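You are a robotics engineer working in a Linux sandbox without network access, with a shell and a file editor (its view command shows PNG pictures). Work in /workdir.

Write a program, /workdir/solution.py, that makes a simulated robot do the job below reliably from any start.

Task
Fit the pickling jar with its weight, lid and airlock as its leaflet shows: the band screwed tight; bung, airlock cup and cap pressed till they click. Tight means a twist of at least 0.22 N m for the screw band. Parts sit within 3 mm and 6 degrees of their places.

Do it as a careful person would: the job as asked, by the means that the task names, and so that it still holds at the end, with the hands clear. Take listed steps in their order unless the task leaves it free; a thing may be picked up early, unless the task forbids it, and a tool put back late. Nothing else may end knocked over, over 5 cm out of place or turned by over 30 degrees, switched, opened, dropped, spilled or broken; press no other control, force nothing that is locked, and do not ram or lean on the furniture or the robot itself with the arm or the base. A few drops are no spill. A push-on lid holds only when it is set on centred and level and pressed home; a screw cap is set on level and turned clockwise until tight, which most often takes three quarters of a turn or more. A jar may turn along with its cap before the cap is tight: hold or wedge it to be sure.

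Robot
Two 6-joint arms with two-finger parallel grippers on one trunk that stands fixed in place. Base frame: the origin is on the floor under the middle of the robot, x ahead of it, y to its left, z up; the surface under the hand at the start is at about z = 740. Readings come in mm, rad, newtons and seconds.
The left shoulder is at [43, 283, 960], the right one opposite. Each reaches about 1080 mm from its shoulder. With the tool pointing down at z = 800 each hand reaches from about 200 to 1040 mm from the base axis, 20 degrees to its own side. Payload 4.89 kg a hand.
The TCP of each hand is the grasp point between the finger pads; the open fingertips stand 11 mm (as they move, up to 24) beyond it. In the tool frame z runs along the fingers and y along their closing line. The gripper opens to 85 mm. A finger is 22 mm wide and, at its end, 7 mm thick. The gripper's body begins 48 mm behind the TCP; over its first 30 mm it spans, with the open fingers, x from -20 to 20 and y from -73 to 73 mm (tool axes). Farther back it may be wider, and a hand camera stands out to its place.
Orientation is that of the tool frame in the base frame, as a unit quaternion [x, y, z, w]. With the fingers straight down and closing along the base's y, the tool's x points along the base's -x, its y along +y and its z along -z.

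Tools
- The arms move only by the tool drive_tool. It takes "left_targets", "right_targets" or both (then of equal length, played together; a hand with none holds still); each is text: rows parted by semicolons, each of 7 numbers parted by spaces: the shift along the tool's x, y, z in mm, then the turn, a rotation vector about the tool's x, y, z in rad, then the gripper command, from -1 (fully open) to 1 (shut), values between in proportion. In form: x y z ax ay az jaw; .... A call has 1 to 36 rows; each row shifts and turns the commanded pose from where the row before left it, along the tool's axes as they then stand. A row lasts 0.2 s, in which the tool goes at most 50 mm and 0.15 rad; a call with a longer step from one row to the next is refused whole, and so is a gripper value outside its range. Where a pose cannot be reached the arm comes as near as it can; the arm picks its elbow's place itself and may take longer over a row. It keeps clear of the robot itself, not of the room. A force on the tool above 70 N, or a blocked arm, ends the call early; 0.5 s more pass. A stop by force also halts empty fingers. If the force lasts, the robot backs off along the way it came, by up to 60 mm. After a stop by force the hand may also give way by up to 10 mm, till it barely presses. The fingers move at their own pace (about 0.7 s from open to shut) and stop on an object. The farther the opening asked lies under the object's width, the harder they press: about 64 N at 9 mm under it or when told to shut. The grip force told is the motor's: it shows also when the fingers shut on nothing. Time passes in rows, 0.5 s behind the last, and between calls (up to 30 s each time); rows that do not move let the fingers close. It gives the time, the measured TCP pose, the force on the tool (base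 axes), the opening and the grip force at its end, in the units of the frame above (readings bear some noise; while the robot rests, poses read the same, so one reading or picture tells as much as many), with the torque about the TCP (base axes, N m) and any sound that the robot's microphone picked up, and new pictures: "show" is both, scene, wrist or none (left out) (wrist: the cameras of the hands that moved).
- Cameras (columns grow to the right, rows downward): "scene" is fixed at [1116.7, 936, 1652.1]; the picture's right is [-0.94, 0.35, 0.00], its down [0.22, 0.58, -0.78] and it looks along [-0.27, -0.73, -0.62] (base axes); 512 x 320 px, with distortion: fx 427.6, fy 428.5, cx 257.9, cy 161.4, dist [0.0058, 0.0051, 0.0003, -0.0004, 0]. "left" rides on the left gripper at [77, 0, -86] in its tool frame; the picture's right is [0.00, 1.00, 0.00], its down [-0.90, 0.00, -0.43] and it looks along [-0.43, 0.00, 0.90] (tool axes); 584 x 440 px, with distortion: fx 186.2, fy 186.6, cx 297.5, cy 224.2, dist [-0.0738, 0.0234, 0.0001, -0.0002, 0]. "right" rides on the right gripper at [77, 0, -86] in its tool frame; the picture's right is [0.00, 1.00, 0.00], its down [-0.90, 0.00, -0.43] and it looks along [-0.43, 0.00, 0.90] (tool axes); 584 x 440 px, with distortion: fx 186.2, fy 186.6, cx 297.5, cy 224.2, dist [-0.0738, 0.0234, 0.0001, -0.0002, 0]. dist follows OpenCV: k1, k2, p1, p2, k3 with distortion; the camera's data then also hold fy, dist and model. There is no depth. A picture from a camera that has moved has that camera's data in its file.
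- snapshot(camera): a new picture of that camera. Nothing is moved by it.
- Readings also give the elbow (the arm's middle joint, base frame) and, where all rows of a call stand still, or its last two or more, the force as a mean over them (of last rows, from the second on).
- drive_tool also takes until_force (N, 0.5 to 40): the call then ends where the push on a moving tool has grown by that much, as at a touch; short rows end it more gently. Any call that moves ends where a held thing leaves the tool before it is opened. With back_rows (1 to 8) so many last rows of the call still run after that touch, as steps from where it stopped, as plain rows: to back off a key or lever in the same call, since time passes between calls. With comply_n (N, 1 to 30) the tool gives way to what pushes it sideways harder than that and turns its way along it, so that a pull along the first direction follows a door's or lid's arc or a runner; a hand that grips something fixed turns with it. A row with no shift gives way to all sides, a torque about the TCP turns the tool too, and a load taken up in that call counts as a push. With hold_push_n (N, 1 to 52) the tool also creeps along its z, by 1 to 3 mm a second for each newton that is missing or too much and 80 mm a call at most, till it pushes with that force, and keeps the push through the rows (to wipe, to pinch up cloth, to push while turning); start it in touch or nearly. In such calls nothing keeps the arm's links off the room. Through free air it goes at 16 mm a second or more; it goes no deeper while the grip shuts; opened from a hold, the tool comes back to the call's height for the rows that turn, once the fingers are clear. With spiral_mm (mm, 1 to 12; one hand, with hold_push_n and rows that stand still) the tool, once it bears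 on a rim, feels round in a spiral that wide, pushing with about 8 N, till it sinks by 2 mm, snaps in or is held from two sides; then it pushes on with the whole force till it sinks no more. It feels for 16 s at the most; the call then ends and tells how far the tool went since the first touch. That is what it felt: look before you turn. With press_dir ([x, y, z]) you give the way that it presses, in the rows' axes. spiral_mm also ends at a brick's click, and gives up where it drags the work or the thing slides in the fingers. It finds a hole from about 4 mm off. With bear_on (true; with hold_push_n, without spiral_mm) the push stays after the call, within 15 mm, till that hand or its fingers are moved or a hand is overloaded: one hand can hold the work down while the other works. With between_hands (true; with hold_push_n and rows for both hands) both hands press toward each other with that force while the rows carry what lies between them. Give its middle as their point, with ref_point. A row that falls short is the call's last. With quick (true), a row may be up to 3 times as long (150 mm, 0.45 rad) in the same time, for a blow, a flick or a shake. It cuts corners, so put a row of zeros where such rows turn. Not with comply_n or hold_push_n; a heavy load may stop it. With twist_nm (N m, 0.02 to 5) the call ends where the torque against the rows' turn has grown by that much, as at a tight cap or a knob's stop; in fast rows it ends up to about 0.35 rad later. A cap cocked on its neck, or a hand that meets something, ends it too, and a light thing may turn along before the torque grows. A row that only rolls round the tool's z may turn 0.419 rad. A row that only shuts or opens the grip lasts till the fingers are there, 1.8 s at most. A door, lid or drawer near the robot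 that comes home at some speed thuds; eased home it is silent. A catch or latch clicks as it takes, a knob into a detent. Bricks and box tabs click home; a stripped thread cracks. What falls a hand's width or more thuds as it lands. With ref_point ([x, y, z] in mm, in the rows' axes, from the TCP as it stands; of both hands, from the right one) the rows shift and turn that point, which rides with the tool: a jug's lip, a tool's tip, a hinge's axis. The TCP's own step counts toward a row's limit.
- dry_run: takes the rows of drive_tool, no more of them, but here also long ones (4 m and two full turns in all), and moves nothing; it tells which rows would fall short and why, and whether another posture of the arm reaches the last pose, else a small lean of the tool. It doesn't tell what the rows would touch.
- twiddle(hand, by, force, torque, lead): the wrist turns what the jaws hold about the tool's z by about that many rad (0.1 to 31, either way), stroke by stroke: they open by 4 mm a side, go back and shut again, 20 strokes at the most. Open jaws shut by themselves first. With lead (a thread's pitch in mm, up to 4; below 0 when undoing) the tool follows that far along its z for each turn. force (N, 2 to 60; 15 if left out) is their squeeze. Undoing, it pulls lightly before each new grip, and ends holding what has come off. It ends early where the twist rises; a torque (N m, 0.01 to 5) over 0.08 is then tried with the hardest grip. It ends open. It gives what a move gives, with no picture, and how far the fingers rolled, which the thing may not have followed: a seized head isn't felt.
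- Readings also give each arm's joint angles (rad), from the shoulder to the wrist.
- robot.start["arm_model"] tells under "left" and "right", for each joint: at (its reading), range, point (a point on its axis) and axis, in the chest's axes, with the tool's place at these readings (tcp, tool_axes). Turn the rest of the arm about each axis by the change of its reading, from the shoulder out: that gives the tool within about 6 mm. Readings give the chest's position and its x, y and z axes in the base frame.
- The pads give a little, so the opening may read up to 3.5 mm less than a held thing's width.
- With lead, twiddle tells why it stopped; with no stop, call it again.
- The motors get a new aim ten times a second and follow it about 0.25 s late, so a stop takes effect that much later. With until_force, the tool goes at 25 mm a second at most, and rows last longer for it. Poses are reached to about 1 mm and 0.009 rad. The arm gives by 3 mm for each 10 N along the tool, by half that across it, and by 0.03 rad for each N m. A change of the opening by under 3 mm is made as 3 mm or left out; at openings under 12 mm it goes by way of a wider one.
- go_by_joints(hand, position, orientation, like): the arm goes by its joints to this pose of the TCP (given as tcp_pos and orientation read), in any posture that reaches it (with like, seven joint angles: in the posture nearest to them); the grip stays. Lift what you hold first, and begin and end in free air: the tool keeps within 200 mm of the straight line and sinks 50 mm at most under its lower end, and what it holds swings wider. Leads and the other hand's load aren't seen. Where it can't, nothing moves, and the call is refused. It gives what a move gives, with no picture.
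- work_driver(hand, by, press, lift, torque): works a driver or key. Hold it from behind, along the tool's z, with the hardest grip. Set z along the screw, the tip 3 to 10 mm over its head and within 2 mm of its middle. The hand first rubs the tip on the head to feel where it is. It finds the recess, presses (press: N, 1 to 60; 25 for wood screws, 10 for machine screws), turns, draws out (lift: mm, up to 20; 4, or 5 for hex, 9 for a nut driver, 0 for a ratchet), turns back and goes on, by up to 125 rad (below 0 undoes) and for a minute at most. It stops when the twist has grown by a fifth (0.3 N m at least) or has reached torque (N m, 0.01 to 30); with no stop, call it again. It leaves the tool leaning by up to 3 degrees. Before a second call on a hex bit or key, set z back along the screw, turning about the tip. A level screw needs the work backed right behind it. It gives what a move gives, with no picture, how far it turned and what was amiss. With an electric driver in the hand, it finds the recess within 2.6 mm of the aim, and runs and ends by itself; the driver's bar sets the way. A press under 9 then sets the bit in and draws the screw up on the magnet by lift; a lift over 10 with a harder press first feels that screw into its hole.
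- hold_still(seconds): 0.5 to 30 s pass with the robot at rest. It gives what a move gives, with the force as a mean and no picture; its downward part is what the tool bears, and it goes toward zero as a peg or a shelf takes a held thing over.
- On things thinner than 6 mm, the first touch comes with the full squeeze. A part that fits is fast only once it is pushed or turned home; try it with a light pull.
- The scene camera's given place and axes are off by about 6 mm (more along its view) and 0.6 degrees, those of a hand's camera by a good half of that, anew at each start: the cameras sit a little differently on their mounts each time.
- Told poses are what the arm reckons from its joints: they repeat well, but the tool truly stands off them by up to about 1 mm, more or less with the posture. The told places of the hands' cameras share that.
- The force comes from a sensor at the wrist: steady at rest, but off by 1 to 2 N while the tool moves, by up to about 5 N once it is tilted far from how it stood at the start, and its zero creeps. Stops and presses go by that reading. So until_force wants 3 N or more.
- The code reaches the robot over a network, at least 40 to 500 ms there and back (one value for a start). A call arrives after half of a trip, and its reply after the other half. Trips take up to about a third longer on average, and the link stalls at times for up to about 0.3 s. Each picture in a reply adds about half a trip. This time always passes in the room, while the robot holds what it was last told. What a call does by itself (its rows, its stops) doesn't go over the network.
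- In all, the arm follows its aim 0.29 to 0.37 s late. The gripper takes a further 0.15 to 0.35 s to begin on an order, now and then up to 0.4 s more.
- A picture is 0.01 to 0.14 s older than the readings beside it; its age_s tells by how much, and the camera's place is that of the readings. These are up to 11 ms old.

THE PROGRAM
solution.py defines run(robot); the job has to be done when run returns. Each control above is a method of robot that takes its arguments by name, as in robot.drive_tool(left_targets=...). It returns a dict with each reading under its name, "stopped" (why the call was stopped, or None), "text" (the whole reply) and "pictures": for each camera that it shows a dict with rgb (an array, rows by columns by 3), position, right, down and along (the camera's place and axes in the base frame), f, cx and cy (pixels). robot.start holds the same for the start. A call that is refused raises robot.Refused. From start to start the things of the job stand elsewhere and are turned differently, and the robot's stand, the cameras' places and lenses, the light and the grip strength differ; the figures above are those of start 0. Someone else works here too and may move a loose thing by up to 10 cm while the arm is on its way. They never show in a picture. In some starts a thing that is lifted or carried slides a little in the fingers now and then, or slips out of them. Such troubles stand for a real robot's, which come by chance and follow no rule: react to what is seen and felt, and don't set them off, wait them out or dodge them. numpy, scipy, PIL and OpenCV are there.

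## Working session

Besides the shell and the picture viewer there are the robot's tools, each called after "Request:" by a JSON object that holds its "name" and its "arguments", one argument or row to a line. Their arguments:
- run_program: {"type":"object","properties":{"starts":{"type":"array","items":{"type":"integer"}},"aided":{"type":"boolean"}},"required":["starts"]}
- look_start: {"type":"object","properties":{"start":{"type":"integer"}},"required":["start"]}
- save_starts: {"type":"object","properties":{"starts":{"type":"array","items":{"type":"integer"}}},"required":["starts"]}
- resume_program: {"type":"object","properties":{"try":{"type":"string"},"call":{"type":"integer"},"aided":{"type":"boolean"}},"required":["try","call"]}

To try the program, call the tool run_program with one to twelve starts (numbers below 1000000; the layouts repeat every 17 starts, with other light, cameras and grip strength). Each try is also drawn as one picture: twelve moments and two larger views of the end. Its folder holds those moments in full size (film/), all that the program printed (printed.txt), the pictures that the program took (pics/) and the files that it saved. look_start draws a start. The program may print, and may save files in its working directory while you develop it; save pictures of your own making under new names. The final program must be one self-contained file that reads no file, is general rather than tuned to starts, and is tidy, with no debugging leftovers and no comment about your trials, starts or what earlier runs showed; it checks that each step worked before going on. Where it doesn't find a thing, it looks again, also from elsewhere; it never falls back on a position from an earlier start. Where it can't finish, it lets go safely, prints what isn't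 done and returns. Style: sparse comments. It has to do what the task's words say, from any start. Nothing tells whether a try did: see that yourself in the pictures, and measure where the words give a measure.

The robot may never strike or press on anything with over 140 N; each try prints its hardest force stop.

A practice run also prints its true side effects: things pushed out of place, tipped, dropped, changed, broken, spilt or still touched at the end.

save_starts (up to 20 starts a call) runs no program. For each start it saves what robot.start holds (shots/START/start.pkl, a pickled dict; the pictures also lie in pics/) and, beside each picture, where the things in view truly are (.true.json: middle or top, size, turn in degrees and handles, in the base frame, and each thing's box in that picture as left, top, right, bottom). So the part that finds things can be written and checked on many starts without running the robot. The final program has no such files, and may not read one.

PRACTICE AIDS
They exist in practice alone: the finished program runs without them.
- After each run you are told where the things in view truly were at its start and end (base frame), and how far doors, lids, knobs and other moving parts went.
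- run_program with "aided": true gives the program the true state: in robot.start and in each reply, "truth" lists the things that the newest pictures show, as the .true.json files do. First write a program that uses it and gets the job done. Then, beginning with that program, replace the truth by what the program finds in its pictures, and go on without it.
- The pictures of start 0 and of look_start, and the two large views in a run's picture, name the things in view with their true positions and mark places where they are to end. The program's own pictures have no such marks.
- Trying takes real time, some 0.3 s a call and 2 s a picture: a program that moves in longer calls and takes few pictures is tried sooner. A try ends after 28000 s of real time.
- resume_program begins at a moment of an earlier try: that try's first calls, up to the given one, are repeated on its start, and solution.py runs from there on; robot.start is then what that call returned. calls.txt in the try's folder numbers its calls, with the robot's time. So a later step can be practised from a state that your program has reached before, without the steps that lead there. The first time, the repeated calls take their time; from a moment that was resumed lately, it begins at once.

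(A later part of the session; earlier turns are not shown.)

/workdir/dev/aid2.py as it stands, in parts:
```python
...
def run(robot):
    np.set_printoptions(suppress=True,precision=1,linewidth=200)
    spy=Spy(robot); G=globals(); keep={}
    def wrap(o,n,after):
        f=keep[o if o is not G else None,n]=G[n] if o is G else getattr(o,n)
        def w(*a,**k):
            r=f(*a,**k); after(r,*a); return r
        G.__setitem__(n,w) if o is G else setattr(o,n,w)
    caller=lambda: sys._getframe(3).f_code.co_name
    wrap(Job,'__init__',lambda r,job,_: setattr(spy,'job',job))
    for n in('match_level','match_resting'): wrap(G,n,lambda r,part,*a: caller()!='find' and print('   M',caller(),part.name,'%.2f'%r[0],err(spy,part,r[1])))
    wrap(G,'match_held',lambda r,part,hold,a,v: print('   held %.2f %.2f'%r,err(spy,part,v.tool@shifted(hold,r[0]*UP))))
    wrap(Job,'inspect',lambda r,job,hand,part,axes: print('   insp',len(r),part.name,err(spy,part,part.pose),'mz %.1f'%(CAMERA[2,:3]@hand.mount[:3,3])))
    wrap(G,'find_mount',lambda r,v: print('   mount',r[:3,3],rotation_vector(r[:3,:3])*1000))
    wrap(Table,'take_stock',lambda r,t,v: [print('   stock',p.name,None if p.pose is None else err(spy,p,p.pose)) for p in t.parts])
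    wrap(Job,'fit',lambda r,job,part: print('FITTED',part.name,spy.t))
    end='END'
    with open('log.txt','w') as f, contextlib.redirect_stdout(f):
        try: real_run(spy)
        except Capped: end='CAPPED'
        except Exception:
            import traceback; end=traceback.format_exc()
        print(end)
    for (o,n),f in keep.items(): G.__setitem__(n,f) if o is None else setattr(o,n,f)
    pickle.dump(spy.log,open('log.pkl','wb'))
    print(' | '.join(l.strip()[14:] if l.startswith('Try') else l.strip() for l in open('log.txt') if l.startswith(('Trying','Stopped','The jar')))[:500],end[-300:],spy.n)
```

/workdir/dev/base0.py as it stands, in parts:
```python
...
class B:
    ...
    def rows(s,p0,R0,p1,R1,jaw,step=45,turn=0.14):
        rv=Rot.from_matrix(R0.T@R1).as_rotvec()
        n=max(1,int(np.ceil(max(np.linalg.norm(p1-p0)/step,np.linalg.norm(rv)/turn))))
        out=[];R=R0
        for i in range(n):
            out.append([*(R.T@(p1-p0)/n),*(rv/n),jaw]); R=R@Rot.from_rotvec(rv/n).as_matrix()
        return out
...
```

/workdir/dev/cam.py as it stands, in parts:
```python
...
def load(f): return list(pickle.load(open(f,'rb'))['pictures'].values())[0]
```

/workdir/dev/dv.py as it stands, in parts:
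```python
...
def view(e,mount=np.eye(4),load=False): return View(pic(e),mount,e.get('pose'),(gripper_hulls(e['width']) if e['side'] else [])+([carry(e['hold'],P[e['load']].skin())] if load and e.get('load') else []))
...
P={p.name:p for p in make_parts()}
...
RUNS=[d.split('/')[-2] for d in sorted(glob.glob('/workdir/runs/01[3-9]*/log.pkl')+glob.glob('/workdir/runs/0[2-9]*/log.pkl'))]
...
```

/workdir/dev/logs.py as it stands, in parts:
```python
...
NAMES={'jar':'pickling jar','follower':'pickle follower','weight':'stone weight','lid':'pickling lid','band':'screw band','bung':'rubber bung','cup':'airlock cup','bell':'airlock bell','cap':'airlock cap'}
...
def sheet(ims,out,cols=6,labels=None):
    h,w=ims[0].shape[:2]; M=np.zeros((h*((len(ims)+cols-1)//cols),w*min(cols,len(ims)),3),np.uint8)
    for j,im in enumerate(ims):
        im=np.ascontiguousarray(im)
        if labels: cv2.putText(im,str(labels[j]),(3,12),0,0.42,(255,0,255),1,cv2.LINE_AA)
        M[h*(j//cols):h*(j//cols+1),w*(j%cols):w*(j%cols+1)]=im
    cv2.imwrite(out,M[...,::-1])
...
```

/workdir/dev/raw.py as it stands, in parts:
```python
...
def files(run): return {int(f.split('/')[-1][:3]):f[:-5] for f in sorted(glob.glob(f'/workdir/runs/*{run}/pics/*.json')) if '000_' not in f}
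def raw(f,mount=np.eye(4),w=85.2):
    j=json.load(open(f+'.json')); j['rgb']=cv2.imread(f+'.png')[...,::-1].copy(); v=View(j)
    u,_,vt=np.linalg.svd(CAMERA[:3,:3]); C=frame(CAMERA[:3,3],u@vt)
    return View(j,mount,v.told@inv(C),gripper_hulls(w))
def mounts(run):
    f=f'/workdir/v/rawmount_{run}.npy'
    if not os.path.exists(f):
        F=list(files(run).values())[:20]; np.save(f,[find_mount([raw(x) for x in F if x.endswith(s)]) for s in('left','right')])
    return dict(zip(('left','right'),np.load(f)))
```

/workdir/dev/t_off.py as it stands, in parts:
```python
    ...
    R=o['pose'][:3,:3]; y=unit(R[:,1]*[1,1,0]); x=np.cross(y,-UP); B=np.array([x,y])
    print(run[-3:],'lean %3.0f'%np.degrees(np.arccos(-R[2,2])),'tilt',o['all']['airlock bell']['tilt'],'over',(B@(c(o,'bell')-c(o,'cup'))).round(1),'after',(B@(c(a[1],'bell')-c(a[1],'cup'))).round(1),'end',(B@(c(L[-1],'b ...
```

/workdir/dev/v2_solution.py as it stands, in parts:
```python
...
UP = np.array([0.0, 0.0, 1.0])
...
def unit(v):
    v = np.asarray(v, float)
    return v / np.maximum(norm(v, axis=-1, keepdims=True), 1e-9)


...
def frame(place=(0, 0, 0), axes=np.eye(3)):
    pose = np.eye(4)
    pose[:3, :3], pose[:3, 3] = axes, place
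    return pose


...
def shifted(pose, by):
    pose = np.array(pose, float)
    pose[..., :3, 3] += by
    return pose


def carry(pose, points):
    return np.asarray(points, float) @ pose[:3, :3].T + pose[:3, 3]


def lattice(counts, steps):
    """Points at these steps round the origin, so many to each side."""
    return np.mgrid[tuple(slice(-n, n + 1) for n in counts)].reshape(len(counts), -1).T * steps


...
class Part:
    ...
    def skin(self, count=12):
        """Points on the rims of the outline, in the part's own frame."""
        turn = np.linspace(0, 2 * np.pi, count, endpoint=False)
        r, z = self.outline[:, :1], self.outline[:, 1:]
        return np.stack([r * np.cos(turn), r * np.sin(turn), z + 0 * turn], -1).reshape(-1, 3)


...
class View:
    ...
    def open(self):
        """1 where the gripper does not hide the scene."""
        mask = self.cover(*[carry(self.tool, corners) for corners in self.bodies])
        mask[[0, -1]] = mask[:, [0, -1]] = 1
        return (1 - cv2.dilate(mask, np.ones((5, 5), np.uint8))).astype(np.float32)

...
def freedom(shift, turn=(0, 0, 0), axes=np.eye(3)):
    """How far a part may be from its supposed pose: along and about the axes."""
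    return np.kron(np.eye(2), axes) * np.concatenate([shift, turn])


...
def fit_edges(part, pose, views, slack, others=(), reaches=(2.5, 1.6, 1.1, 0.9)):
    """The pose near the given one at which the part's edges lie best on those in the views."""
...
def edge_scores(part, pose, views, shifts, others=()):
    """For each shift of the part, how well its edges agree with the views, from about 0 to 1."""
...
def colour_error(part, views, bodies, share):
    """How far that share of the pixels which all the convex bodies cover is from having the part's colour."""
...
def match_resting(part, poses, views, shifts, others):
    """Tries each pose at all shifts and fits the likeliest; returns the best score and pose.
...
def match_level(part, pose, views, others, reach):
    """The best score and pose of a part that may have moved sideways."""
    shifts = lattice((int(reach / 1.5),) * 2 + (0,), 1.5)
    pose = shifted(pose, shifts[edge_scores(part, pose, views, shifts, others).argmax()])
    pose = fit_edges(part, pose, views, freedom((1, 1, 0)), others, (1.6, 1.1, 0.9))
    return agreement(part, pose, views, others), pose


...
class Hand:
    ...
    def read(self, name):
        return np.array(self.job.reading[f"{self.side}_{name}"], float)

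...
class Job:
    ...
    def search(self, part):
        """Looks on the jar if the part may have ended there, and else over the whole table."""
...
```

```bash
cd /workdir; for r in 023_start558 024_start561 024_start566; do echo $r; awk '/over bell/{f=1} f{print; n++} n>10{exit}' runs/$r/log.txt | cut -c1-170; done; cat dev/raw.py; cat dev/logs.py
```

```text
023_start558
P142 c504 1025.3 r over bell ([841.0, -19.0, 982.0], 0, [962.0, 1003.0]) 
   held 0.00 1.07 [841.1 -19.3 981.5] tilt 0 ERR [ 0.1 -0.3 -0.5] 0
  c505 1027.2 r move<settle<set_on [ 838.5  -19.3 1009.5] F [-0.1  0.   1.9] T-0.03 w24.4/33 q-0.22  
  c506 1028.6 r move<settle<set_on [ 837.6  -19.9 1009.2] F [0.2 0.1 1.9] T-0.03 w24.4/33 q-0.21  
  c507 1030.0 r move<settle<set_on [ 839.1  -20.1 1009.1] F [0.1 0.1 1.5] T-0.04 w24.4/33 q-0.21  
  c508 1031.3 r move<settle<set_on [ 838.4  -18.9 1009. ] F [-0.1 -0.1  1.5] T-0.02 w24.4/33 q-0.22  
  c509 1037.3 r shift<set_on [837.9 -19.6 975.5] F [0.2 0.  3.1] T-0.01 w24.4/32 q-0.22 stopped in row 25 (right hand): the forc 
  c510 1039.3 r set_opening<release<set_on [837.9 -19.6 975.6] F [ 0.  -0.1  2.1] T-0.02 w26.0/0 q-0.22  
  c511 1041.0 r set_opening<release<set_on [837.9 -19.6 975.6] F [ 0.2 -0.2  2.4] T-0.01 w34.8/0 q-0.22  
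  c512 1042.7 r move<release<set_on [ 837.4  -19.7 1006.9] F [ 0.2 -0.1  1.1] T-0.04 w34.8/0 q-0.22  
  c513 1044.5 r move<travel<_drop_travel [818.3  63.9 994.8] F [-0.3 -0.3  2.2] T-0.03 w34.8/0 q-0.12  
024_start561
P143 c568 1082.7 l over bell ([833.0, -32.0, 982.0], 0, [961.0, 1002.0]) 
   held 0.00 1.16 [832.7 -31.8 981.2] tilt 0 ERR [-0.3  0.2 -0.8] 0
  c569 1084.4 l move<settle<set_on [ 832.   -33.3 1010.8] F [ 0.6 -0.6  0. ] T0.04 w24.3/31 q-2.58  
  c570 1085.7 l move<settle<set_on [ 831.1  -32.7 1009. ] F [ 0.9 -0.4  0.5] T0.03 w24.3/32 q-2.56  
  c571 1086.8 l move<settle<set_on [ 831.8  -33.5 1010.3] F [ 0.8 -0.7 -0.1] T0.04 w24.3/31 q-2.57  
  c572 1088.0 l move<settle<set_on [ 831.4  -33.  1009.9] F [ 1.1 -0.5  0. ] T0.04 w24.3/32 q-2.57  
  c573 1094.2 l shift<set_on [830.7 -32.5 973.8] F [ 1.1 -0.6  1.4] T0.04 w24.3/31 q-2.57 stopped in row 27 (left hand): the force 
  c574 1096.1 l set_opening<release<set_on [830.7 -32.6 973.8] F [ 0.8 -0.6  0.1] T0.04 w26.0/0 q-2.57  
  c575 1097.7 l set_opening<release<set_on [830.7 -32.6 973.9] F [ 0.9 -0.1  0.6] T0.03 w35.1/0 q-2.57  
  c576 1099.4 l move<release<set_on [ 830.6  -32.4 1005.9] F [ 0.8 -0.2 -0.3] T0.01 w35.1/0 q-2.57  
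  c577 1101.0 l move<travel<inspect [771.  -80.8 977.8] F [ 0.7 -0.3 -0.4] T0.03 w35.1/0 q-2.49  
024_start566
P135 c461 817.1 r over bell ([621.0, -11.0, 981.0], 0, [961.0, 1002.0]) 
   held 0.00 1.07 [620.8 -10.9 980.6] tilt 0 ERR [-0.2  0.1 -0.4] 0
  c462 818.7 r move<settle<set_on [ 620.8  -11.1 1009.3] F [ 0.8 -0.4 -0.4] T-0.01 w24.3/32 q0.26  
  c463 819.8 r move<settle<set_on [ 621.3  -10.3 1009.7] F [ 0.6 -0.2 -0.6] T-0.01 w24.3/31 q0.27  
  c464 826.0 r shift<set_on [621.7  -9.5 973.1] F [1.3 0.3 1. ] T-0.02 w24.3/32 q0.27 stopped in row 27 (right hand): the forc 
  c465 827.8 r set_opening<release<set_on [621.5 -10.5 972.8] F [ 0.8 -0.5 -0.1] T-0.01 w25.9/0 q0.27  
  c466 829.5 r set_opening<release<set_on [621.5 -10.5 972.9] F [ 1.  -0.1  0.4] T-0.01 w35.2/0 q0.27  
  c467 831.0 r move<release<set_on [ 621.3  -10.7 1004.9] F [ 0.9 -0.4 -0.5] T-0.03 w35.2/0 q0.27  
  c468 832.5 r move<travel<inspect [676.4  37.  988.8] F [ 0.7  0.  -0.4] T-0.02 w35.2/0 q0.29  
P136 c469 832.5 r inspect bell ([622.0, -12.0, 925.0], 0, [904.0, 945.0]) 
  c470 834.5 r move<travel<inspect [690.2 -36.  990.1] F [ 0.8  0.1 -0.6] T-0.02 w35.2/0 q0.19  
exec(open('/workdir/dev/dv.py').read())
import json
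def files(run): return {int(f.split('/')[-1][:3]):f[:-5] for f in sorted(glob.glob(f'/workdir/runs/*{run}/pics/*.json')) if '000_' not in f}
def raw(f,mount=np.eye(4),w=85.2):
    j=json.load(open(f+'.json')); j['rgb']=cv2.imread(f+'.png')[...,::-1].copy(); v=View(j)
    u,_,vt=np.linalg.svd(CAMERA[:3,:3]); C=frame(CAMERA[:3,3],u@vt)
    return View(j,mount,v.told@inv(C),gripper_hulls(w))
def mounts(run):
    f=f'/workdir/v/rawmount_{run}.npy'
    if not os.path.exists(f):
        F=list(files(run).values())[:20]; np.save(f,[find_mount([raw(x) for x in F if x.endswith(s)]) for s in('left','right')])
    return dict(zip(('left','right'),np.load(f)))
import sys,pickle,numpy as np,cv2,glob
NAMES={'jar':'pickling jar','follower':'pickle follower','weight':'stone weight','lid':'pickling lid','band':'screw band','bung':'rubber bung','cup':'airlock cup','bell':'airlock bell','cap':'airlock cap'}
def load(run):
    L=pickle.load(open(glob.glob(f'/workdir/runs/*{run}*/log.pkl')[-1],'rb'))
    return L
def rgb(e): return cv2.imdecode(e['png'],1)
def pic(e): return dict(e['pic'],rgb=rgb(e))
def sheet(ims,out,cols=6,labels=None):
    h,w=ims[0].shape[:2]; M=np.zeros((h*((len(ims)+cols-1)//cols),w*min(cols,len(ims)),3),np.uint8)
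    for j,im in enumerate(ims):
        im=np.ascontiguousarray(im)
        if labels: cv2.putText(im,str(labels[j]),(3,12),0,0.42,(255,0,255),1,cv2.LINE_AA)
        M[h*(j//cols):h*(j//cols+1),w*(j%cols):w*(j%cols+1)]=im
    cv2.imwrite(out,M[...,::-1])
if __name__=='__main__':
    np.set_printoptions(suppress=True,precision=1)
    if sys.argv[1]=='held':
        for run in sys.argv[2:]:
            for i,e in enumerate(load(run)):
                if e.get('load'):
                    t={x['name']:x for x in e['truth']}.get(NAMES[e['load']])
                    if t: print(run,i,e['t'],e['tag'],e['load'],(np.linalg.inv(e['pose'])@[*t['centre'],1])[:3],t['tilt'],e['width'])
    else:
        L=load(sys.argv[2]); x0,y0,x1,y1=map(int,sys.argv[3].split(',')); sc=float(sys.argv[4]); I=list(map(int,sys.argv[6:]))
        sheet([cv2.resize(rgb(L[i])[y0:y1,x0:x1],None,fx=sc,fy=sc,interpolation=cv2.INTER_CUBIC) for i in I],'/workdir/v/m1.png',int(sys.argv[5]),['%d %s'%(i,L[i]['tag']) for i in I])
```

```bash
cd /workdir; cat src/d_view.py; awk '/centre/{print}' runs/024_start569/log.txt | cut -c1-150
```

```text
class View:
    """One picture with its camera; for a hand's camera also the tool's pose and the convex bodies that it carries."""

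    def __init__(self, picture, mount=np.eye(4), tool=None, bodies=()):
        self.picture, self.rgb = picture, picture["rgb"]
        self.told = frame(picture["position"], np.column_stack([picture[k] for k in ("right", "down", "along")]))
        self.pose, self.tool, self.bodies = self.told @ mount, tool, bodies
        self.focal = np.array([picture["f"], picture.get("fy", picture["f"])])
        self.centre = np.array([picture["cx"], picture["cy"]])
        self.dist = np.array(picture.get("dist", np.zeros(5)), float)

    def project(self, points):
        local = (points - self.pose[:3, 3]) @ self.pose[:3, :3]
        x, y = np.moveaxis(np.clip(local[..., :2] / np.maximum(local[..., 2:], 1e-3), -2.2, 2.2), -1, 0)
        (k1, k2, p1, p2, k3), r = self.dist, x * x + y * y
        gain = 1 + r * (k1 + r * (k2 + r * k3))
        bent = [x * gain + 2 * p1 * x * y + p2 * (r + 2 * x * x), y * gain + p1 * (r + 2 * y * y) + 2 * p2 * x * y]
        return np.stack(bent, -1) * self.focal + self.centre

    def rays(self, pixels):
        """Directions through the pixels, in the camera's frame."""
        flat = ((np.asarray(pixels, float) - self.centre) / self.focal).reshape(-1, 1, 2)
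        flat = cv2.undistortPointsIter(flat, np.eye(3), self.dist, None, None, (cv2.TERM_CRITERIA_COUNT, 20, 0))[:, 0]
        return unit(np.column_stack([flat, np.ones(len(flat))]))

    @staticmethod
    def sample(image, pixels):
        flat = np.asarray(pixels, np.float32).reshape(-1, 2)
        padded = np.pad(flat, ((0, -len(flat) % 256), (0, 0))).reshape(-1, 256, 2)
        values = cv2.remap(image, padded, None, cv2.INTER_LINEAR)
        return values.reshape(-1, *image.shape[2:])[:len(flat)].reshape(pixels.shape[:-1] + image.shape[2:])

    def cover(self, *bodies):
        """A mask of what convex bodies, given by their corners, cover."""
        mask = np.zeros(self.rgb.shape[:2], np.uint8)
        for corners in bodies:
            lines = np.linspace(corners[:, None], corners[None], 4).reshape(-1, 3)
            lines = lines[(lines - self.pose[:3, 3]) @ self.pose[:3, 2] > 5]
            if len(lines):
                cv2.fillConvexPoly(mask, cv2.convexHull(np.round(self.project(lines)).astype(np.int32)), 1)
        return mask

    @cached_property
    def open(self):
        """1 where the gripper does not hide the scene."""
        mask = self.cover(*[carry(self.tool, corners) for corners in self.bodies])
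        mask[[0, -1]] = mask[:, [0, -1]] = 1
        return (1 - cv2.dilate(mask, np.ones((5, 5), np.uint8))).astype(np.float32)

    def shows(self, points):
        return self.sample(self.open, self.project(points)) > 0.9

    @cached_property
    def colours(self):
        """Logarithms of red over green, blue over green, and green."""
        mix = np.array([[1, -1, 0], [0, -1, 1], [0, 1, 0]], np.float32)
        return np.log(cv2.GaussianBlur(np.float32(self.rgb), (0, 0), 0.8) + 8) @ mix.T

    @property
    @lru_cache(6)
    def tones(self):
        """Brightness and two colour differences, in which edges are looked for."""
        mix = np.array([[0.33, 0.34, 0.33], [0.9, -0.9, 0], [0.35, 0.35, -0.7]], np.float32)
        return cv2.GaussianBlur(np.float32(self.rgb) @ mix.T, (0, 0), 0.7)

    def grain_of(self, tones):
        """The doubled direction across the edge at each pixel, of length near 1 where it is distinct."""
        gx, gy = (cv2.Sobel(tones, -1, *order, scale=1 / 8) for order in ((1, 0), (0, 1)))
        tensor = np.stack([(gx * gx - gy * gy).sum(-1), 2 * (gx * gy).sum(-1), (gx * gx + gy * gy).sum(-1)], -1)
        tensor = cv2.GaussianBlur(tensor, (0, 0), 0.6)
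        return tensor[..., :2] / (tensor[..., 2:] + self.faint ** 2)

    @property
    @lru_cache(6)
    def grain(self):
        return self.grain_of(self.tones) * self.open[..., None]

    @cached_property
    def faint(self):
        """The slope of an edge that only just stands out of the noise."""
        slopes = norm(self.tones[:, 2:] - self.tones[:, :-2], axis=-1) / 2
        return max(2.5 * np.percentile(slopes[self.open[:, 1:-1] > 0], 40), 3.0)

    def nearest_edges(self, pixels, normals, reach):
        """How far along each normal the likeliest edge lies, and how distinct it is."""
        steps = np.arange(-2 * reach - 1.5, 2 * reach + 1.6, 0.5)
        along = np.arange(-1, 2)[:, None, None, None] * normals[:, None, ::-1] * [1, -1]
        lines = self.sample(self.tones, pixels[:, None] + steps[:, None] * normals[:, None] + along).mean(0)
        slope = norm(lines[:, 2:] - lines[:, :-2], axis=-1)
        before, peak, after = slope[:, :-2], slope[:, 1:-1], slope[:, 2:]
        places = steps[2:-2] + 0.25 * (before - after) / np.minimum(before - 2 * peak + after, -1e-6)
        merit = ((peak > before) & (peak >= after)) * np.sqrt(peak) * np.exp(-0.5 * (steps[2:-2] / reach) ** 2)
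        best = np.arange(len(pixels)), merit.argmax(1)
        found = merit[best] > 0
        return places[best] * found, found * peak[best] ** 2 / (peak[best] ** 2 + 2 * self.faint ** 2)


def gripper_hulls(opening):
    """Convex pieces of the gripper, as corners in the tool frame."""
    tip, half = fingertip(opening), opening / 2
    sections = [(11, [(half, tip), (half + 7, tip), (half + 12.5, tip - 8), (half + 14, tip - 38), (half, tip - 38)]),
                (19, [(half + 1, tip - 37), (half + 16, tip - 35), (24, -62), (4, -62)]),
                (14, [(half + 6, tip - 40), (half + 20, tip - 33), (half / 2 + 54, tip - 72), (62, -90), (20, -70)]),
                (37, [(0, -68), (42, -68), (42, -100), (0, -100)]), (19, [(0, -48), (26, -48), (26, -70), (0, -70)])]
    return [np.array([(x, s * y, z) for x in (-depth, depth) for y, z in outline])
            for s in (-1, 1) for depth, outline in sections]


def find_mount(views):
    """How a hand's camera truly sits, relative to its told place, from features that several views share."""
    sift, spots = cv2.SIFT_create(900, contrastThreshold=0.015), []
    for view in views:
        mask = cv2.erode(view.open.astype(np.uint8), np.ones((13, 13), np.uint8))
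        points, marks = sift.detectAndCompute(view.rgb.mean(-1).astype(np.uint8), mask)
        spots.append((view.rays([np.array(p.pt) - 0.25 for p in points]), marks))
    pairs = []
    for (a, (rays_a, marks_a)), (b, (rays_b, marks_b)) in combinations(zip(views, spots), 2):
        matches = cv2.BFMatcher().knnMatch(marks_a, marks_b, k=2)
        near = [(m.queryIdx, m.trainIdx) for m, n in matches if m.distance < 0.7 * n.distance]
        if len(near) > 10:
            i, j = np.array(near).T
            pairs.append((a.told, b.told, rays_a[i], rays_b[j]))

    def misses(change):
        mount, errors = frame(change[:3], rotation(change[3:] / 500)), []
        for a, b, rays_a, rays_b in pairs:
            a, b = a @ mount, b @ mount
            rays_a, rays_b, base = rays_a @ a[:3, :3].T, rays_b @ b[:3, :3].T, unit(b[:3, 3] - a[:3, 3])
            across_a, across_b = np.cross(rays_a, base), np.cross(rays_b, base)
            errors.append((across_a * rays_b).sum(1) / np.sqrt((across_a ** 2 + across_b ** 2).sum(1) + 1e-3))
        return np.concatenate(errors + [change / 2000]) * views[0].focal[0]

    change = np.zeros(6)
    for scale in (2, 0.6, 0.25):
        change = optimize.least_squares(misses, change, loss="cauchy", f_scale=scale).x
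    return frame(change[:3], rotation(change[3:] / 500))
  c114 193.4 r grasp<centre [730.8   8.9 903.2] F [ 0.3  0.5 -0.6] T0.03 w17.2/0 q0.06  
  c116 195.4 r grasp<centre [731.3   8.3 890.2] F [ 0.   0.8 -1. ] T-0.01 w17.2/0 q0.04  
  c120 200.1 r set_opening<centre [731.7   8.2 891.5] F [-0.2  0.8 -0.3] T0.03 w17.2/0 q0.05  
  c121 203.0 r move<settle<centre [731.7   8.1 891.3] F [ 0.   0.6 -0.3] T-0.01 w17.2/0 q-1.52  
  c122 204.4 r set_opening<centre [731.8   8.1 891.4] F [0.4 0.6 0.2] T-0.01 w10.1/58 q-1.51  
  c123 208.1 r move<centre [732.8   9.3 892.5] F [-1.9 -0.7 -0.8] T-0.03 w10.1/58 q-1.52  
  c124 209.3 r move<settle<centre [732.2   8.5 893.2] F [-0.6  1.2 -1.1] T-0.02 w10.1/58 q-1.52  
  c125 210.3 r move<settle<centre [730.6   8.6 892.8] F [-0.2  1.1 -1.5] T-0.02 w10.1/58 q-1.51  
  c126 211.2 r move<settle<centre [732.1   8.5 892.6] F [ 0.8  0.7 -1.6] T0.00 w10.1/57 q-1.51  
  c127 212.2 r move<settle<centre [731.5   7.8 893. ] F [ 0.1  0.7 -1.7] T0.01 w10.1/58 q-1.52  
  c128 213.8 r shift<centre [731.5   7.8 891.3] F [0.2 0.  1.1] T0.01 w10.1/58 q-1.52  
  c129 215.1 r set_opening<centre [731.6   7.6 890.2] F [-0.6  0.6 -1.4] T0.01 w17.6/0 q-1.52  
  c130 216.5 r move<centre [731.1   8.1 925.8] F [-0.7  1.  -0.5] T0.00 w17.6/0 q-1.52  
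```

```bash
cd /workdir; export OMP_NUM_THREADS=1 OPENBLAS_NUM_THREADS=1; cat > dev/t_off3.py <<'E'
exec(open('/workdir/dev/dv.py').read())
import re
cup,bell=P['cup'],P['bell']; rows=[]
for run in RUNS:
    if run[:3] not in('016','019','020','021','023','024'): continue
    L=load(run); i=[k for k,e in enumerate(L) if e['tag']=='over bell']
    if not i: continue
    o=L[i[-1]]; a=[e for e in L[i[-1]:] if e['tag']=='inspect bell'][:2]
    if len(a)<2: continue
    c=lambda e,n: np.array(e['all'][NAMES[n]]['centre'])
    if not 920<c(a[0],'bell')[2]<930: continue
    V=[view(e,e['mount']) for e in a]
    cup.pose=frame((*c(a[0],'cup')[:2],883)); bell.pose=frame((*c(a[0],'bell')[:2],904.3))
    sb,pb=match_level(bell,bell.pose,V,[],3); bell.pose=pb
    sc,pc=match_level(cup,cup.pose,V,[bell],3)
    T=open(f'/workdir/runs/{run}/log.txt').read(); T=T[T.rindex('over bell'):]
    m=re.search(r'set_opening<release<set_on \[([^\]]*)\]',T); at=np.array(m.group(1).split(),float)
    tool=frame(at,o['pose'][:3,:3]); held=carry(tool@o['hold'],UP*20)
    est=carry(o['poses']['cup'],UP*66)
    R=o['pose'][:3,:3]; y=unit(R[:,1]*[1,1,0]); x=np.cross(y,-UP); B=np.array([x,y])
    rel=B@(pb-pc)[:3,3]; arm=B@(held-est); sc_=B@(pb[:3,3]-held); rows.append([*rel,*arm,*sc_,*(B@(pc[:3,3]-est))])
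    print(run[-3:],'lean %3.0f'%np.degrees(np.arccos(-R[2,2])),'rel',rel.round(1),'true',(B@(c(a[0],'bell')-c(a[0],'cup'))).round(1),'arm',arm.round(1),'scatter',sc_.round(1),'%.2f %.2f'%(sb,sc))
print(np.sqrt((np.array(rows)**2).mean(0)),np.mean(rows,0))
E
timeout 560 python3 dev/t_off3.py
```

```text
313 lean  10 rel [0.3 1.1] true [0.2 1. ] arm [-0.9  0.5] scatter [0.9 0.9] 0.83 0.74
409 lean   1 rel [-0.2  0.2] true [0. 0.] arm [0.2 0.3] scatter [-0.3 -0.3] 0.81 0.74
418 lean   0 rel [ 0.5 -0.4] true [0. 0.] arm [ 0.1 -0.5] scatter [ 0.1 -0.4] 0.85 0.79
544 lean  10 rel [0.4 0.3] true [0. 0.] arm [-0.6  0.3] scatter [ 1.5 -0.3] 0.78 0.77
545 lean   0 rel [0.3 0.5] true [-0.5  0.9] arm [-0.  -0.3] scatter [0.5 1.2] 0.88 0.76
547 lean  10 rel [ 0.8 -0.2] true [ 0.9 -0.3] arm [ 0.7 -0.9] scatter [-0.1  0.2] 0.87 0.69
548 lean  59 rel [-1.4  1.6] true [-1.8  1.3] arm [-0.4  0.1] scatter [-1.   1.7] 0.40 0.64
553 lean   0 rel [-0.2  0.1] true [0. 0.] arm [-0.1 -0.2] scatter [-0.7  0.1] 0.84 0.77
554 lean  60 rel [0.7 0.5] true [-0.5  0.9] arm [1.9 0.9] scatter [-0.6  1.6] 0.33 0.48
555 lean  90 rel [-0.1  0.7] true [0. 0.] arm [ 0.2 -0. ] scatter [-0.3  0.6] 0.85 0.74
558 lean  10 rel [0.9 1.9] true [0.7 2.7] arm [0.7 0.5] scatter [0.2 1.4] 0.88 0.72
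560 lean   0 rel [-0.2 -0.1] true [-1.  -0.2] arm [-0.3  0.5] scatter [-0.1 -0.5] 0.81 0.69
561 lean  10 rel [-1.9  0.4] true [-2.  -0.3] arm [-0.5 -0.6] scatter [-1.3  0.8] 0.79 0.74
566 lean   0 rel [-1.  -0.9] true [-1.8 -1.3] arm [-0.2 -0. ] scatter [-0.7 -1.1] 0.85 0.72
567 lean   1 rel [ 0.8 -0.2] true [0. 0.] arm [ 0.5 -0.1] scatter [-1.1 -0.4] 0.82 0.68
568 lean  10 rel [0.7 0.1] true [1. 1.] arm [-0.2  0.3] scatter [ 0.2 -0.6] 0.81 0.72
569 lean   0 rel [-0.9  0.6] true [-1.  1.] arm [-0.4 -0.2] scatter [-0.7  1.4] 0.89 0.74
573 lean   0 rel [0.5 1.1] true [0.6 1.3] arm [ 0.7 -0.2] scatter [-0.1  1.1] 0.84 0.74
574 lean   1 rel [0.6 1.9] true [0.7 1.9] arm [0.1 0.2] scatter [0.6 1.1] 0.85 0.71
576 lean   0 rel [-0.1  0.1] true [0. 0.] arm [0.5 0.1] scatter [-1.  -0.1] 0.83 0.68
[0.76 0.86 0.62 0.42 0.72 0.94 0.43 0.56] [ 0.03  0.47  0.1   0.03 -0.2   0.42 -0.14 -0.02]
```

```bash
cd /workdir; export OMP_NUM_THREADS=1 OPENBLAS_NUM_THREADS=1; ls runs/026_start638/pics | tail -40 | tr '\n' ' '; tail -75 runs/026_start638/calls.txt | cut -c1-130 | head -50; cat runs/026_start638/printed.txt
```

```text
494_left.json 494_left.png 498_left.json 498_left.png 500_left.json 500_left.png 503_left.json 503_left.png 513_left.json 513_left.png 515_left.json 515_left.png 518_left.json 518_left.png 520_left.json 520_left.png 524_left.json 524_left.png 528_left.json 528_left.png 531_left.json 531_left.png 533_left.json 533_left.png 536_left.json 536_left.png 540_left.json 540_left.png 547_left.json 547_left.png 549_left.json 549_left.png 552_left.json 552_left.png 555_left.json 555_left.png 570_left.json 570_left.png 572_left.json 572_left.png 450 709.0 s drive_tool
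451 709.0 s snapshot
452 712.3 s drive_tool
453 712.3 s snapshot
454 715.5 s drive_tool
455 716.4 s drive_tool
456 716.4 s snapshot
457 717.4 s drive_tool
458 718.3 s drive_tool
459 719.2 s drive_tool
460 720.1 s drive_tool
461 726.2 s drive_tool
462 727.7 s drive_tool
463 728.8 s drive_tool
464 730.1 s drive_tool
465 731.5 s drive_tool
466 731.5 s snapshot
467 734.1 s drive_tool
468 734.2 s snapshot
469 736.0 s drive_tool
470 741.4 s drive_tool
471 741.4 s snapshot
472 742.8 s drive_tool
473 742.9 s snapshot
474 745.4 s drive_tool
475 747.4 s drive_tool
476 747.4 s snapshot
477 749.4 s drive_tool
478 750.3 s drive_tool
479 751.8 s drive_tool
480 751.9 s snapshot
481 753.5 s drive_tool
482 756.2 s drive_tool
483 756.3 s snapshot
484 758.9 s drive_tool
485 759.0 s snapshot
486 760.6 s drive_tool
487 761.5 s drive_tool
488 761.6 s snapshot
489 762.6 s drive_tool
490 765.0 s drive_tool
491 766.1 s drive_tool
492 766.2 s snapshot
493 767.1 s drive_tool
494 770.2 s drive_tool
495 771.8 s drive_tool
496 773.1 s drive_tool
497 774.4 s drive_tool
498 775.8 s drive_tool
499 775.9 s snapshot
The jar is fitted.
```

```bash
cd /workdir; export OMP_NUM_THREADS=1 OPENBLAS_NUM_THREADS=1; cat > dev/t_sheet.py <<'E'
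exec(open('/workdir/dev/raw.py').read())
run=sys.argv[1]; F=files(run); K=sorted(F)[int(sys.argv[2]):int(sys.argv[3]) or None]
ims=[cv2.resize(cv2.imread(F[k]+'.png')[60:380,130:460,::-1],None,fx=.8,fy=.8) for k in K]
sheet(ims,'/workdir/v/m1.png',6,K)
E
python3 dev/t_sheet.py 638 -18 0
```

```text
(no output)
```

View /workdir/v/m1.png

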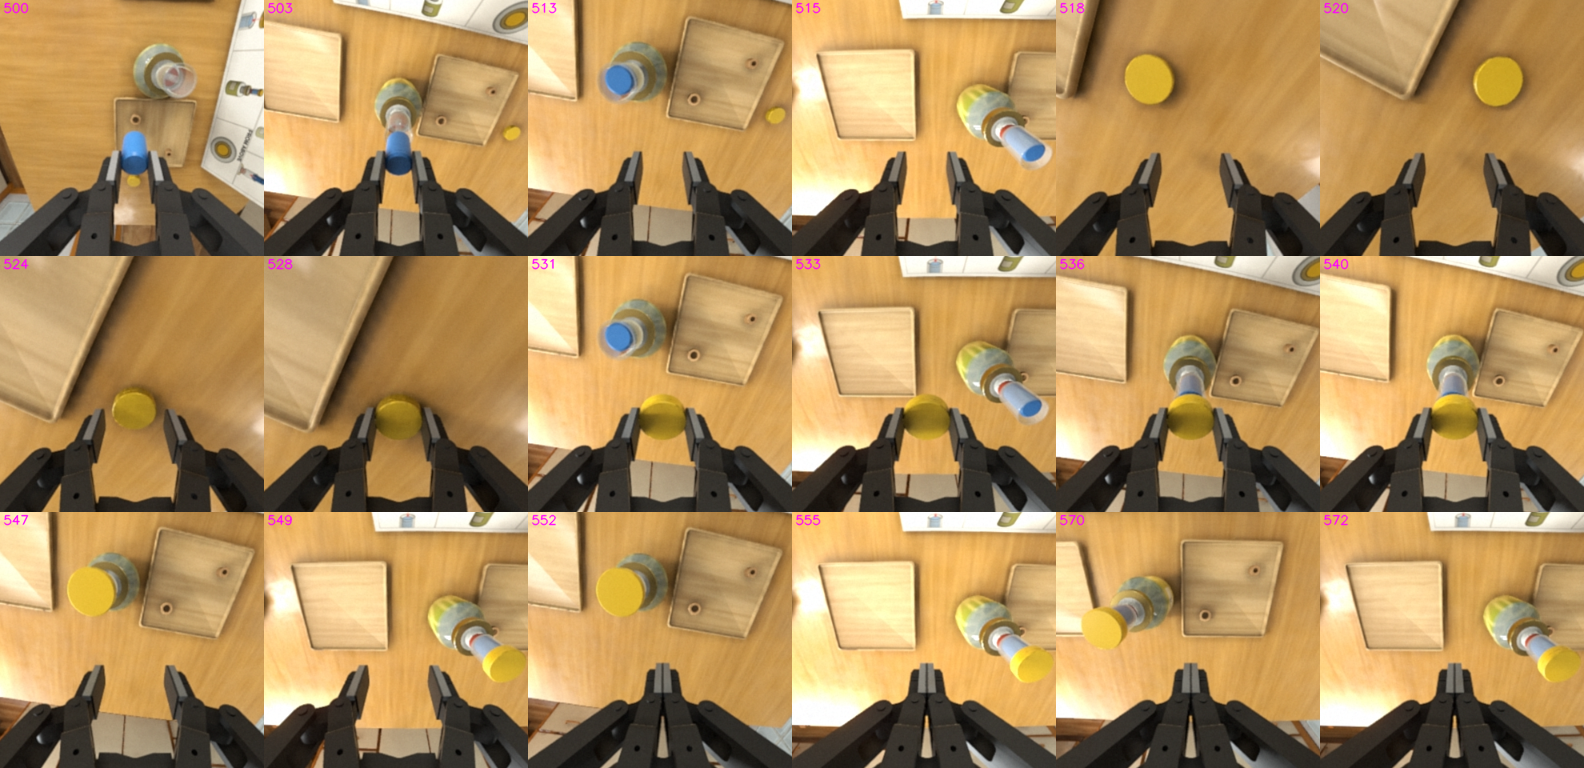

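```bash
cd /workdir; export OMP_NUM_THREADS=1 OPENBLAS_NUM_THREADS=1; cat > dev/t_off4.py <<'E'
exec(open('/workdir/dev/raw.py').read())
cup,bell,cap=P['cup'],P['bell'],P['cap']
for run in sys.argv[1:]:
    run=run.split('/')[-1]; F=files(run); K=sorted(F); M=mounts(run)
    V=lambda k,w=35: raw(F[k],M[F[k].split('_')[-1]],w)
    last=[V(k,0) for k in K[-2:]]
    g=last[0].pose[:3,3].copy(); g[2]=941; sh=lattice((45,45,1),(2.5,2.5,4))
    pose=shifted(frame(g),sh[edge_scores(cap,frame(g),last,sh).argmax()]); pose=fit_edges(cap,pose,last,freedom((2,2,3))); dz=pose[2,3]-941
    sh=lattice((3,3,0),1.5); b0=frame((*pose[:2,3],904.3+dz)); S={}
    for k in K[-34:-8]:
        v=V(k); S[k]=edge_scores(bell,b0,[v],sh).max()-colour_error(bell,[v],[carry(b0,bell.skin())],.25) if norm(v.pose[:3,3]-b0[:3,3])<260 else 0
    ks=K[-34:-8]; pairs=[(a,b) for a,b in pairwise(ks) if b-a==2 and min(S[a],S[b])>.45]
    out=''
    for pr in pairs[:1]+pairs[-1:]:
        W=[V(k) for k in pr]; sb,pb=match_resting(bell,[b0],W,lattice((3,3,2),1.5),[]); bell.pose=pb
        cup.pose=frame((*pose[:2,3],pb[2,3]-21.3)); sc,pc=match_level(cup,cup.pose,W,[bell],3); d=(pb-pc)[:2,3]
        out+=' | %s %s %.1f (%.2f %.2f)'%(pr,d.round(1),norm(d),sb,sc)
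    print(run,out,flush=True)
E
(timeout 570 python3 dev/t_off4.py runs/025_* > v/o1.txt 2>&1 &  timeout 570 python3 dev/t_off4.py runs/026_* > v/o2.txt 2>&1; wait); cat v/o1.txt v/o2.txt
```

```text
025_start612 
025_start613  | (437, 439) [-0.1  0.3] 0.4 (0.86 0.76) | (437, 439) [-0.1  0.3] 0.4 (0.86 0.76)
025_start614  | (452, 454) [ 0.4 -0.2] 0.4 (0.82 0.72) | (452, 454) [ 0.4 -0.2] 0.4 (0.82 0.72)
025_start615 
025_start616  | (486, 488) [-0.3  1.6] 1.6 (0.82 0.66) | (486, 488) [-0.3  1.6] 1.6 (0.82 0.66)
025_start621  | (569, 571) [-1.9 -0.7] 2.1 (0.80 0.78) | (569, 571) [-1.9 -0.7] 2.1 (0.80 0.78)
025_start622 
025_start623 
025_start626  | (473, 475) [0.7 0. ] 0.7 (0.90 0.68) | (473, 475) [0.7 0. ] 0.7 (0.90 0.68)
025_start628  | (537, 539) [-0.3  0.1] 0.3 (0.83 0.71) | (537, 539) [-0.3  0.1] 0.3 (0.83 0.71)
026_start612  | (507, 509) [-1.5 -1. ] 1.8 (0.86 0.74) | (507, 509) [-1.5 -1. ] 1.8 (0.86 0.74)
026_start629  | (451, 453) [-0.3 -0.9] 1.0 (0.88 0.79) | (451, 453) [-0.3 -0.9] 1.0 (0.88 0.79)
026_start634  | (431, 433) [-1.9 -1.2] 2.2 (0.91 0.78) | (431, 433) [-1.9 -1.2] 2.2 (0.91 0.78)
026_start635  | (423, 425) [-1.1  1. ] 1.5 (0.88 0.75) | (423, 425) [-1.1  1. ] 1.5 (0.88 0.75)
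026_start636  | (488, 490) [-1.1 -1.7] 2.1 (0.84 0.75) | (505, 507) [-2.2 -1.6] 2.7 (0.88 0.67)
026_start637  | (532, 534) [0.4 1.9] 2.0 (0.86 0.74) | (532, 534) [0.4 1.9] 2.0 (0.86 0.74)
026_start638  | (513, 515) [-3.  -0.6] 3.0 (0.82 0.72) | (531, 533) [-3.3 -0.4] 3.3 (0.82 0.71)
026_start641  | (420, 422) [0.4 0.9] 1.0 (0.84 0.75) | (420, 422) [0.4 0.9] 1.0 (0.84 0.75)
026_start642  | (489, 491) [-2.3  0.8] 2.4 (0.85 0.77) | (489, 491) [-2.3  0.8] 2.4 (0.85 0.77)
026_start643  | (460, 462) [1.1 1.2] 1.6 (0.88 0.78) | (460, 462) [1.1 1.2] 1.6 (0.88 0.78)
026_start644 
```

```bash
cd /workdir; export OMP_NUM_THREADS=1 OPENBLAS_NUM_THREADS=1; cat > dev/t_off5.py <<'E'
exec(open('/workdir/dev/dv.py').read())
for run in sys.argv[1:]:
    L=load(run); last=None; print(run)
    for i,e in enumerate(L):
        T={x['name']:x for x in e['truth'] or []}
        if NAMES['weight'] in T and NAMES['jar'] in T and 845<T[NAMES['weight']]['centre'][2]<853 and NAMES['follower'] in T:
            g=lambda n: (T[NAMES[n]]['centre'][:2],T[NAMES[n]]['yaw'])
            s=str([g(n) for n in('jar','follower','weight')])
            if s!=last: print('  P%d c%d'%(i,e['call']),e['tag'],s)
            last=s
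E
python3 dev/t_off5.py 545 555 548 573 567; awk '/screw/{print}' runs/023_start545/log.txt | cut -c1-150 | head -50
```

```text
545
  P35 c101 inspect weight [([682.0, -64.0], -108.0), ([681.0, -63.0], -48.0), ([680.0, -65.0], -121.0)]
  P40 c131 inspect weight [([682.0, -64.0], -108.0), ([681.0, -64.0], -49.0), ([681.0, -65.0], -122.0)]
  P78 c250 inspect band [([681.0, -64.0], -108.0), ([679.0, -63.0], -49.0), ([678.0, -63.0], -122.0)]
  P83 c300 inspect band [([680.0, -64.0], -112.0), ([679.0, -63.0], -52.0), ([678.0, -62.0], -125.0)]
  P92 c332 inspect bung [([680.0, -64.0], -112.0), ([679.0, -63.0], -52.0), ([677.0, -63.0], -125.0)]
  P96 c352 inspect bung [([680.0, -64.0], -112.0), ([679.0, -64.0], -52.0), ([677.0, -63.0], -125.0)]
  P101 c370 inspect cup [([680.0, -64.0], -112.0), ([679.0, -63.0], -51.0), ([678.0, -63.0], -125.0)]
555
  P35 c101 inspect weight [([740.0, -27.0], 68.0), ([740.0, -29.0], 101.0), ([741.0, -30.0], -167.0)]
  P40 c131 inspect weight [([740.0, -27.0], 68.0), ([740.0, -28.0], 101.0), ([740.0, -28.0], -167.0)]
  P58 c196 inspect band [([740.0, -27.0], 68.0), ([741.0, -28.0], 101.0), ([742.0, -28.0], -167.0)]
  P63 c243 inspect band [([743.0, -29.0], 54.0), ([744.0, -30.0], 87.0), ([745.0, -31.0], 179.0)]
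  P77 c288 held bung [([744.0, -30.0], 54.0), ([745.0, -30.0], 87.0), ([746.0, -31.0], 179.0)]
  P78 c291 inspect lid [([744.0, -30.0], 54.0), ([744.0, -30.0], 87.0), ([745.0, -31.0], 179.0)]
  P170 c610 inspect cap [([744.0, -30.0], 54.0), ([744.0, -30.0], 87.0), ([746.0, -31.0], 179.0)]
548
  P82 c247 inspect weight [([747.0, -3.0], -1.0), ([748.0, -3.0], -1.0), ([749.0, -2.0], 124.0)]
  P87 c273 inspect weight [([746.0, -3.0], 1.0), ([746.0, -3.0], -2.0), ([747.0, -3.0], 122.0)]
  P110 c386 inspect band [([746.0, -3.0], -7.0), ([747.0, -2.0], -9.0), ([748.0, -2.0], 115.0)]
  P123 c445 inspect bung [([746.0, -3.0], -7.0), ([746.0, -2.0], -11.0), ([746.0, -1.0], 114.0)]
  P136 c494 inspect cup [([746.0, -3.0], -7.0), ([746.0, -2.0], -11.0), ([747.0, -2.0], 114.0)]
  P203 c716 over bell [([746.0, -3.0], -7.0), ([747.0, -2.0], -11.0), ([747.0, -2.0], 114.0)]
  P250 c913 over bell [([743.0, 17.0], -9.0), ([744.0, 18.0], 4.0), ([744.0, 19.0], 147.0)]
573
  P35 c101 inspect weight [([707.0, -44.0], 70.0), ([706.0, -44.0], 100.0), ([705.0, -43.0], -56.0)]
  P40 c125 inspect weight [([707.0, -44.0], 71.0), ([706.0, -44.0], 101.0), ([705.0, -44.0], -56.0)]
  P58 c189 inspect band [([706.0, -45.0], 71.0), ([706.0, -45.0], 101.0), ([705.0, -44.0], -56.0)]
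  P63 c234 inspect band [([707.0, -44.0], 71.0), ([706.0, -43.0], 101.0), ([706.0, -42.0], -56.0)]
  P90 c351 inspect cup [([707.0, -44.0], 71.0), ([707.0, -43.0], 101.0), ([706.0, -42.0], -56.0)]
567
  P35 c105 inspect weight [([651.0, -40.0], 64.0), ([650.0, -42.0], 19.0), ([650.0, -42.0], 107.0)]
  P40 c129 inspect weight [([651.0, -40.0], 68.0), ([651.0, -40.0], 19.0), ([651.0, -40.0], 107.0)]
  P59 c201 over band [([653.0, -38.0], 68.0), ([652.0, -40.0], 19.0), ([652.0, -40.0], 107.0)]
  P61 c214 inspect band [([652.0, -38.0], 68.0), ([651.0, -40.0], 19.0), ([651.0, -40.0], 107.0)]
  P66 c256 inspect band [([653.0, -38.0], 62.0), ([653.0, -39.0], 13.0), ([653.0, -39.0], 101.0)]
  c259 442.2 r grasp<screw [680.2 -62.6 908.8] F [-0.1  0.5 -0.2] T0.01 w69.7/0 q-0.01  
  c261 444.7 r grasp<screw [680.5 -62.9 894.4] F [-0.2  0.2  0.3] T0.01 w69.7/0 q-0.02  
  c265 449.5 r shift<bear<screw [680.6 -63.1 893.5] F [-0.9 -1.3  6.4] T-0.01 w58.8/41 q-0.02  
  c266 458.8 r screw [680.7 -63.  892.1] F [-1.7 -1.8  8.3] T0.05 w58.8/40 q2.50  
  c268 461.5 r set_opening<regrip<screw [680.7 -63.1 892.1] F [ 0.  -0.2  0. ] T0.01 w68.0/0 q2.50  
  c269 462.6 r shift<regrip<screw [680.8 -63.4 890.2] F [ 0.  -0.2  0. ] T0.01 w68.0/0 q2.50  
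  c270 466.6 r regrip<screw [680.7 -63.2 890.1] F [ 0.1  0.1 -0.3] T0.01 w68.0/0 q-2.75  
  c271 468.0 r set_opening<regrip<screw [680.6 -63.3 890.3] F [ 0.1 -0.8  0. ] T0.01 w58.8/38 q-2.75  
  c272 469.3 r shift<bear<screw [680.6 -63.3 890.2] F [-1.2 -0.9  5.8] T0.02 w58.8/38 q-2.75  
  c273 477.4 r screw [680.8 -63.  888. ] F [ 0.1 -2.4  9.9] T0.04 w58.8/37 q0.49  
  c274 482.6 r screw [680.4 -63.2 886.6] F [ 0.6 -2.5 12.5] T0.05 w58.8/38 q2.48  
  c276 485.5 r set_opening<regrip<screw [680.6 -63.1 886.9] F [ 0.   0.  -0.1] T0.00 w68.7/0 q2.48  
  c277 486.5 r shift<regrip<screw [680.7 -63.2 890.2] F [ 0.  -0.1  0. ] T0.01 w68.7/0 q2.48  
  c278 490.6 r regrip<screw [680.7 -63.1 890.4] F [ 0.   0.2 -0.4] T0.02 w68.7/0 q-2.75  
  c279 492.0 r set_opening<regrip<screw [680.6 -63.1 890.5] F [-0.2 -0.4  0.4] T0.02 w58.8/39 q-2.75  
  c280 493.1 r shift<bear<screw [680.6 -63.1 890.5] F [-1.3 -0.4  5.9] T-0.01 w58.8/39 q-2.75  
  c281 494.4 r screw [680.8 -62.9 890.3] F [0.9 0.1 0.5] T-0.05 w58.8/38 q-2.59 stopped in row 4 (right hand): the torqu 
  c282 495.9 r set_opening<regrip<screw [680.8 -62.9 890.3] F [ 0.4  0.2 -0.4] T0.00 w68.7/0 q-2.60  
  c283 496.9 r shift<regrip<screw [680.8 -62.9 890.3] F [ 0.2 -0.1 -0.5] T0.00 w68.7/0 q-2.60  
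  c284 498.6 r set_opening<regrip<screw [680.8 -62.9 890.5] F [0.2 0.2 0.2] T0.00 w58.8/39 q-2.60  
  c286 501.4 r tighten<screw [680.9 -62.9 890.3] F [-3.7 -1.7 16.1] T0.02 w58.8/38 q-2.56  
  c287 502.9 r tighten<screw [680.9 -62.9 890. ] F [-3.1 -1.6 15.9] T0.12 w58.8/38 q-2.52  
  c288 504.3 r tighten<screw [680.8 -62.9 889.6] F [-2.1 -1.6 16. ] T0.22 w58.8/38 q-2.48  
  c290 507.0 r tighten<screw [681.5 -62.9 887.1] F [-1.1 -3.  16.9] T0.24 w58.5/38 q-2.44  
  c293 510.9 r tighten<screw [681.7 -62.9 880.9] F [ 0.1 -1.2 21.5] T0.43 w58.5/38 q-2.41  
  c296 515.3 r set_opening<release<screw [680.3 -62.6 881.1] F [0.2 0.1 0.1] T0.01 w60.5/0 q-2.40  
  c297 516.8 r set_opening<release<screw [680.3 -62.6 881.1] F [0.3 0.1 0.2] T0.01 w69.4/0 q-2.40  
  c298 518.2 r move<release<screw [680.6 -62.5 914.6] F [ 0.2 -0.1 -0.1] T-0.01 w69.4/0 q-2.40  
```

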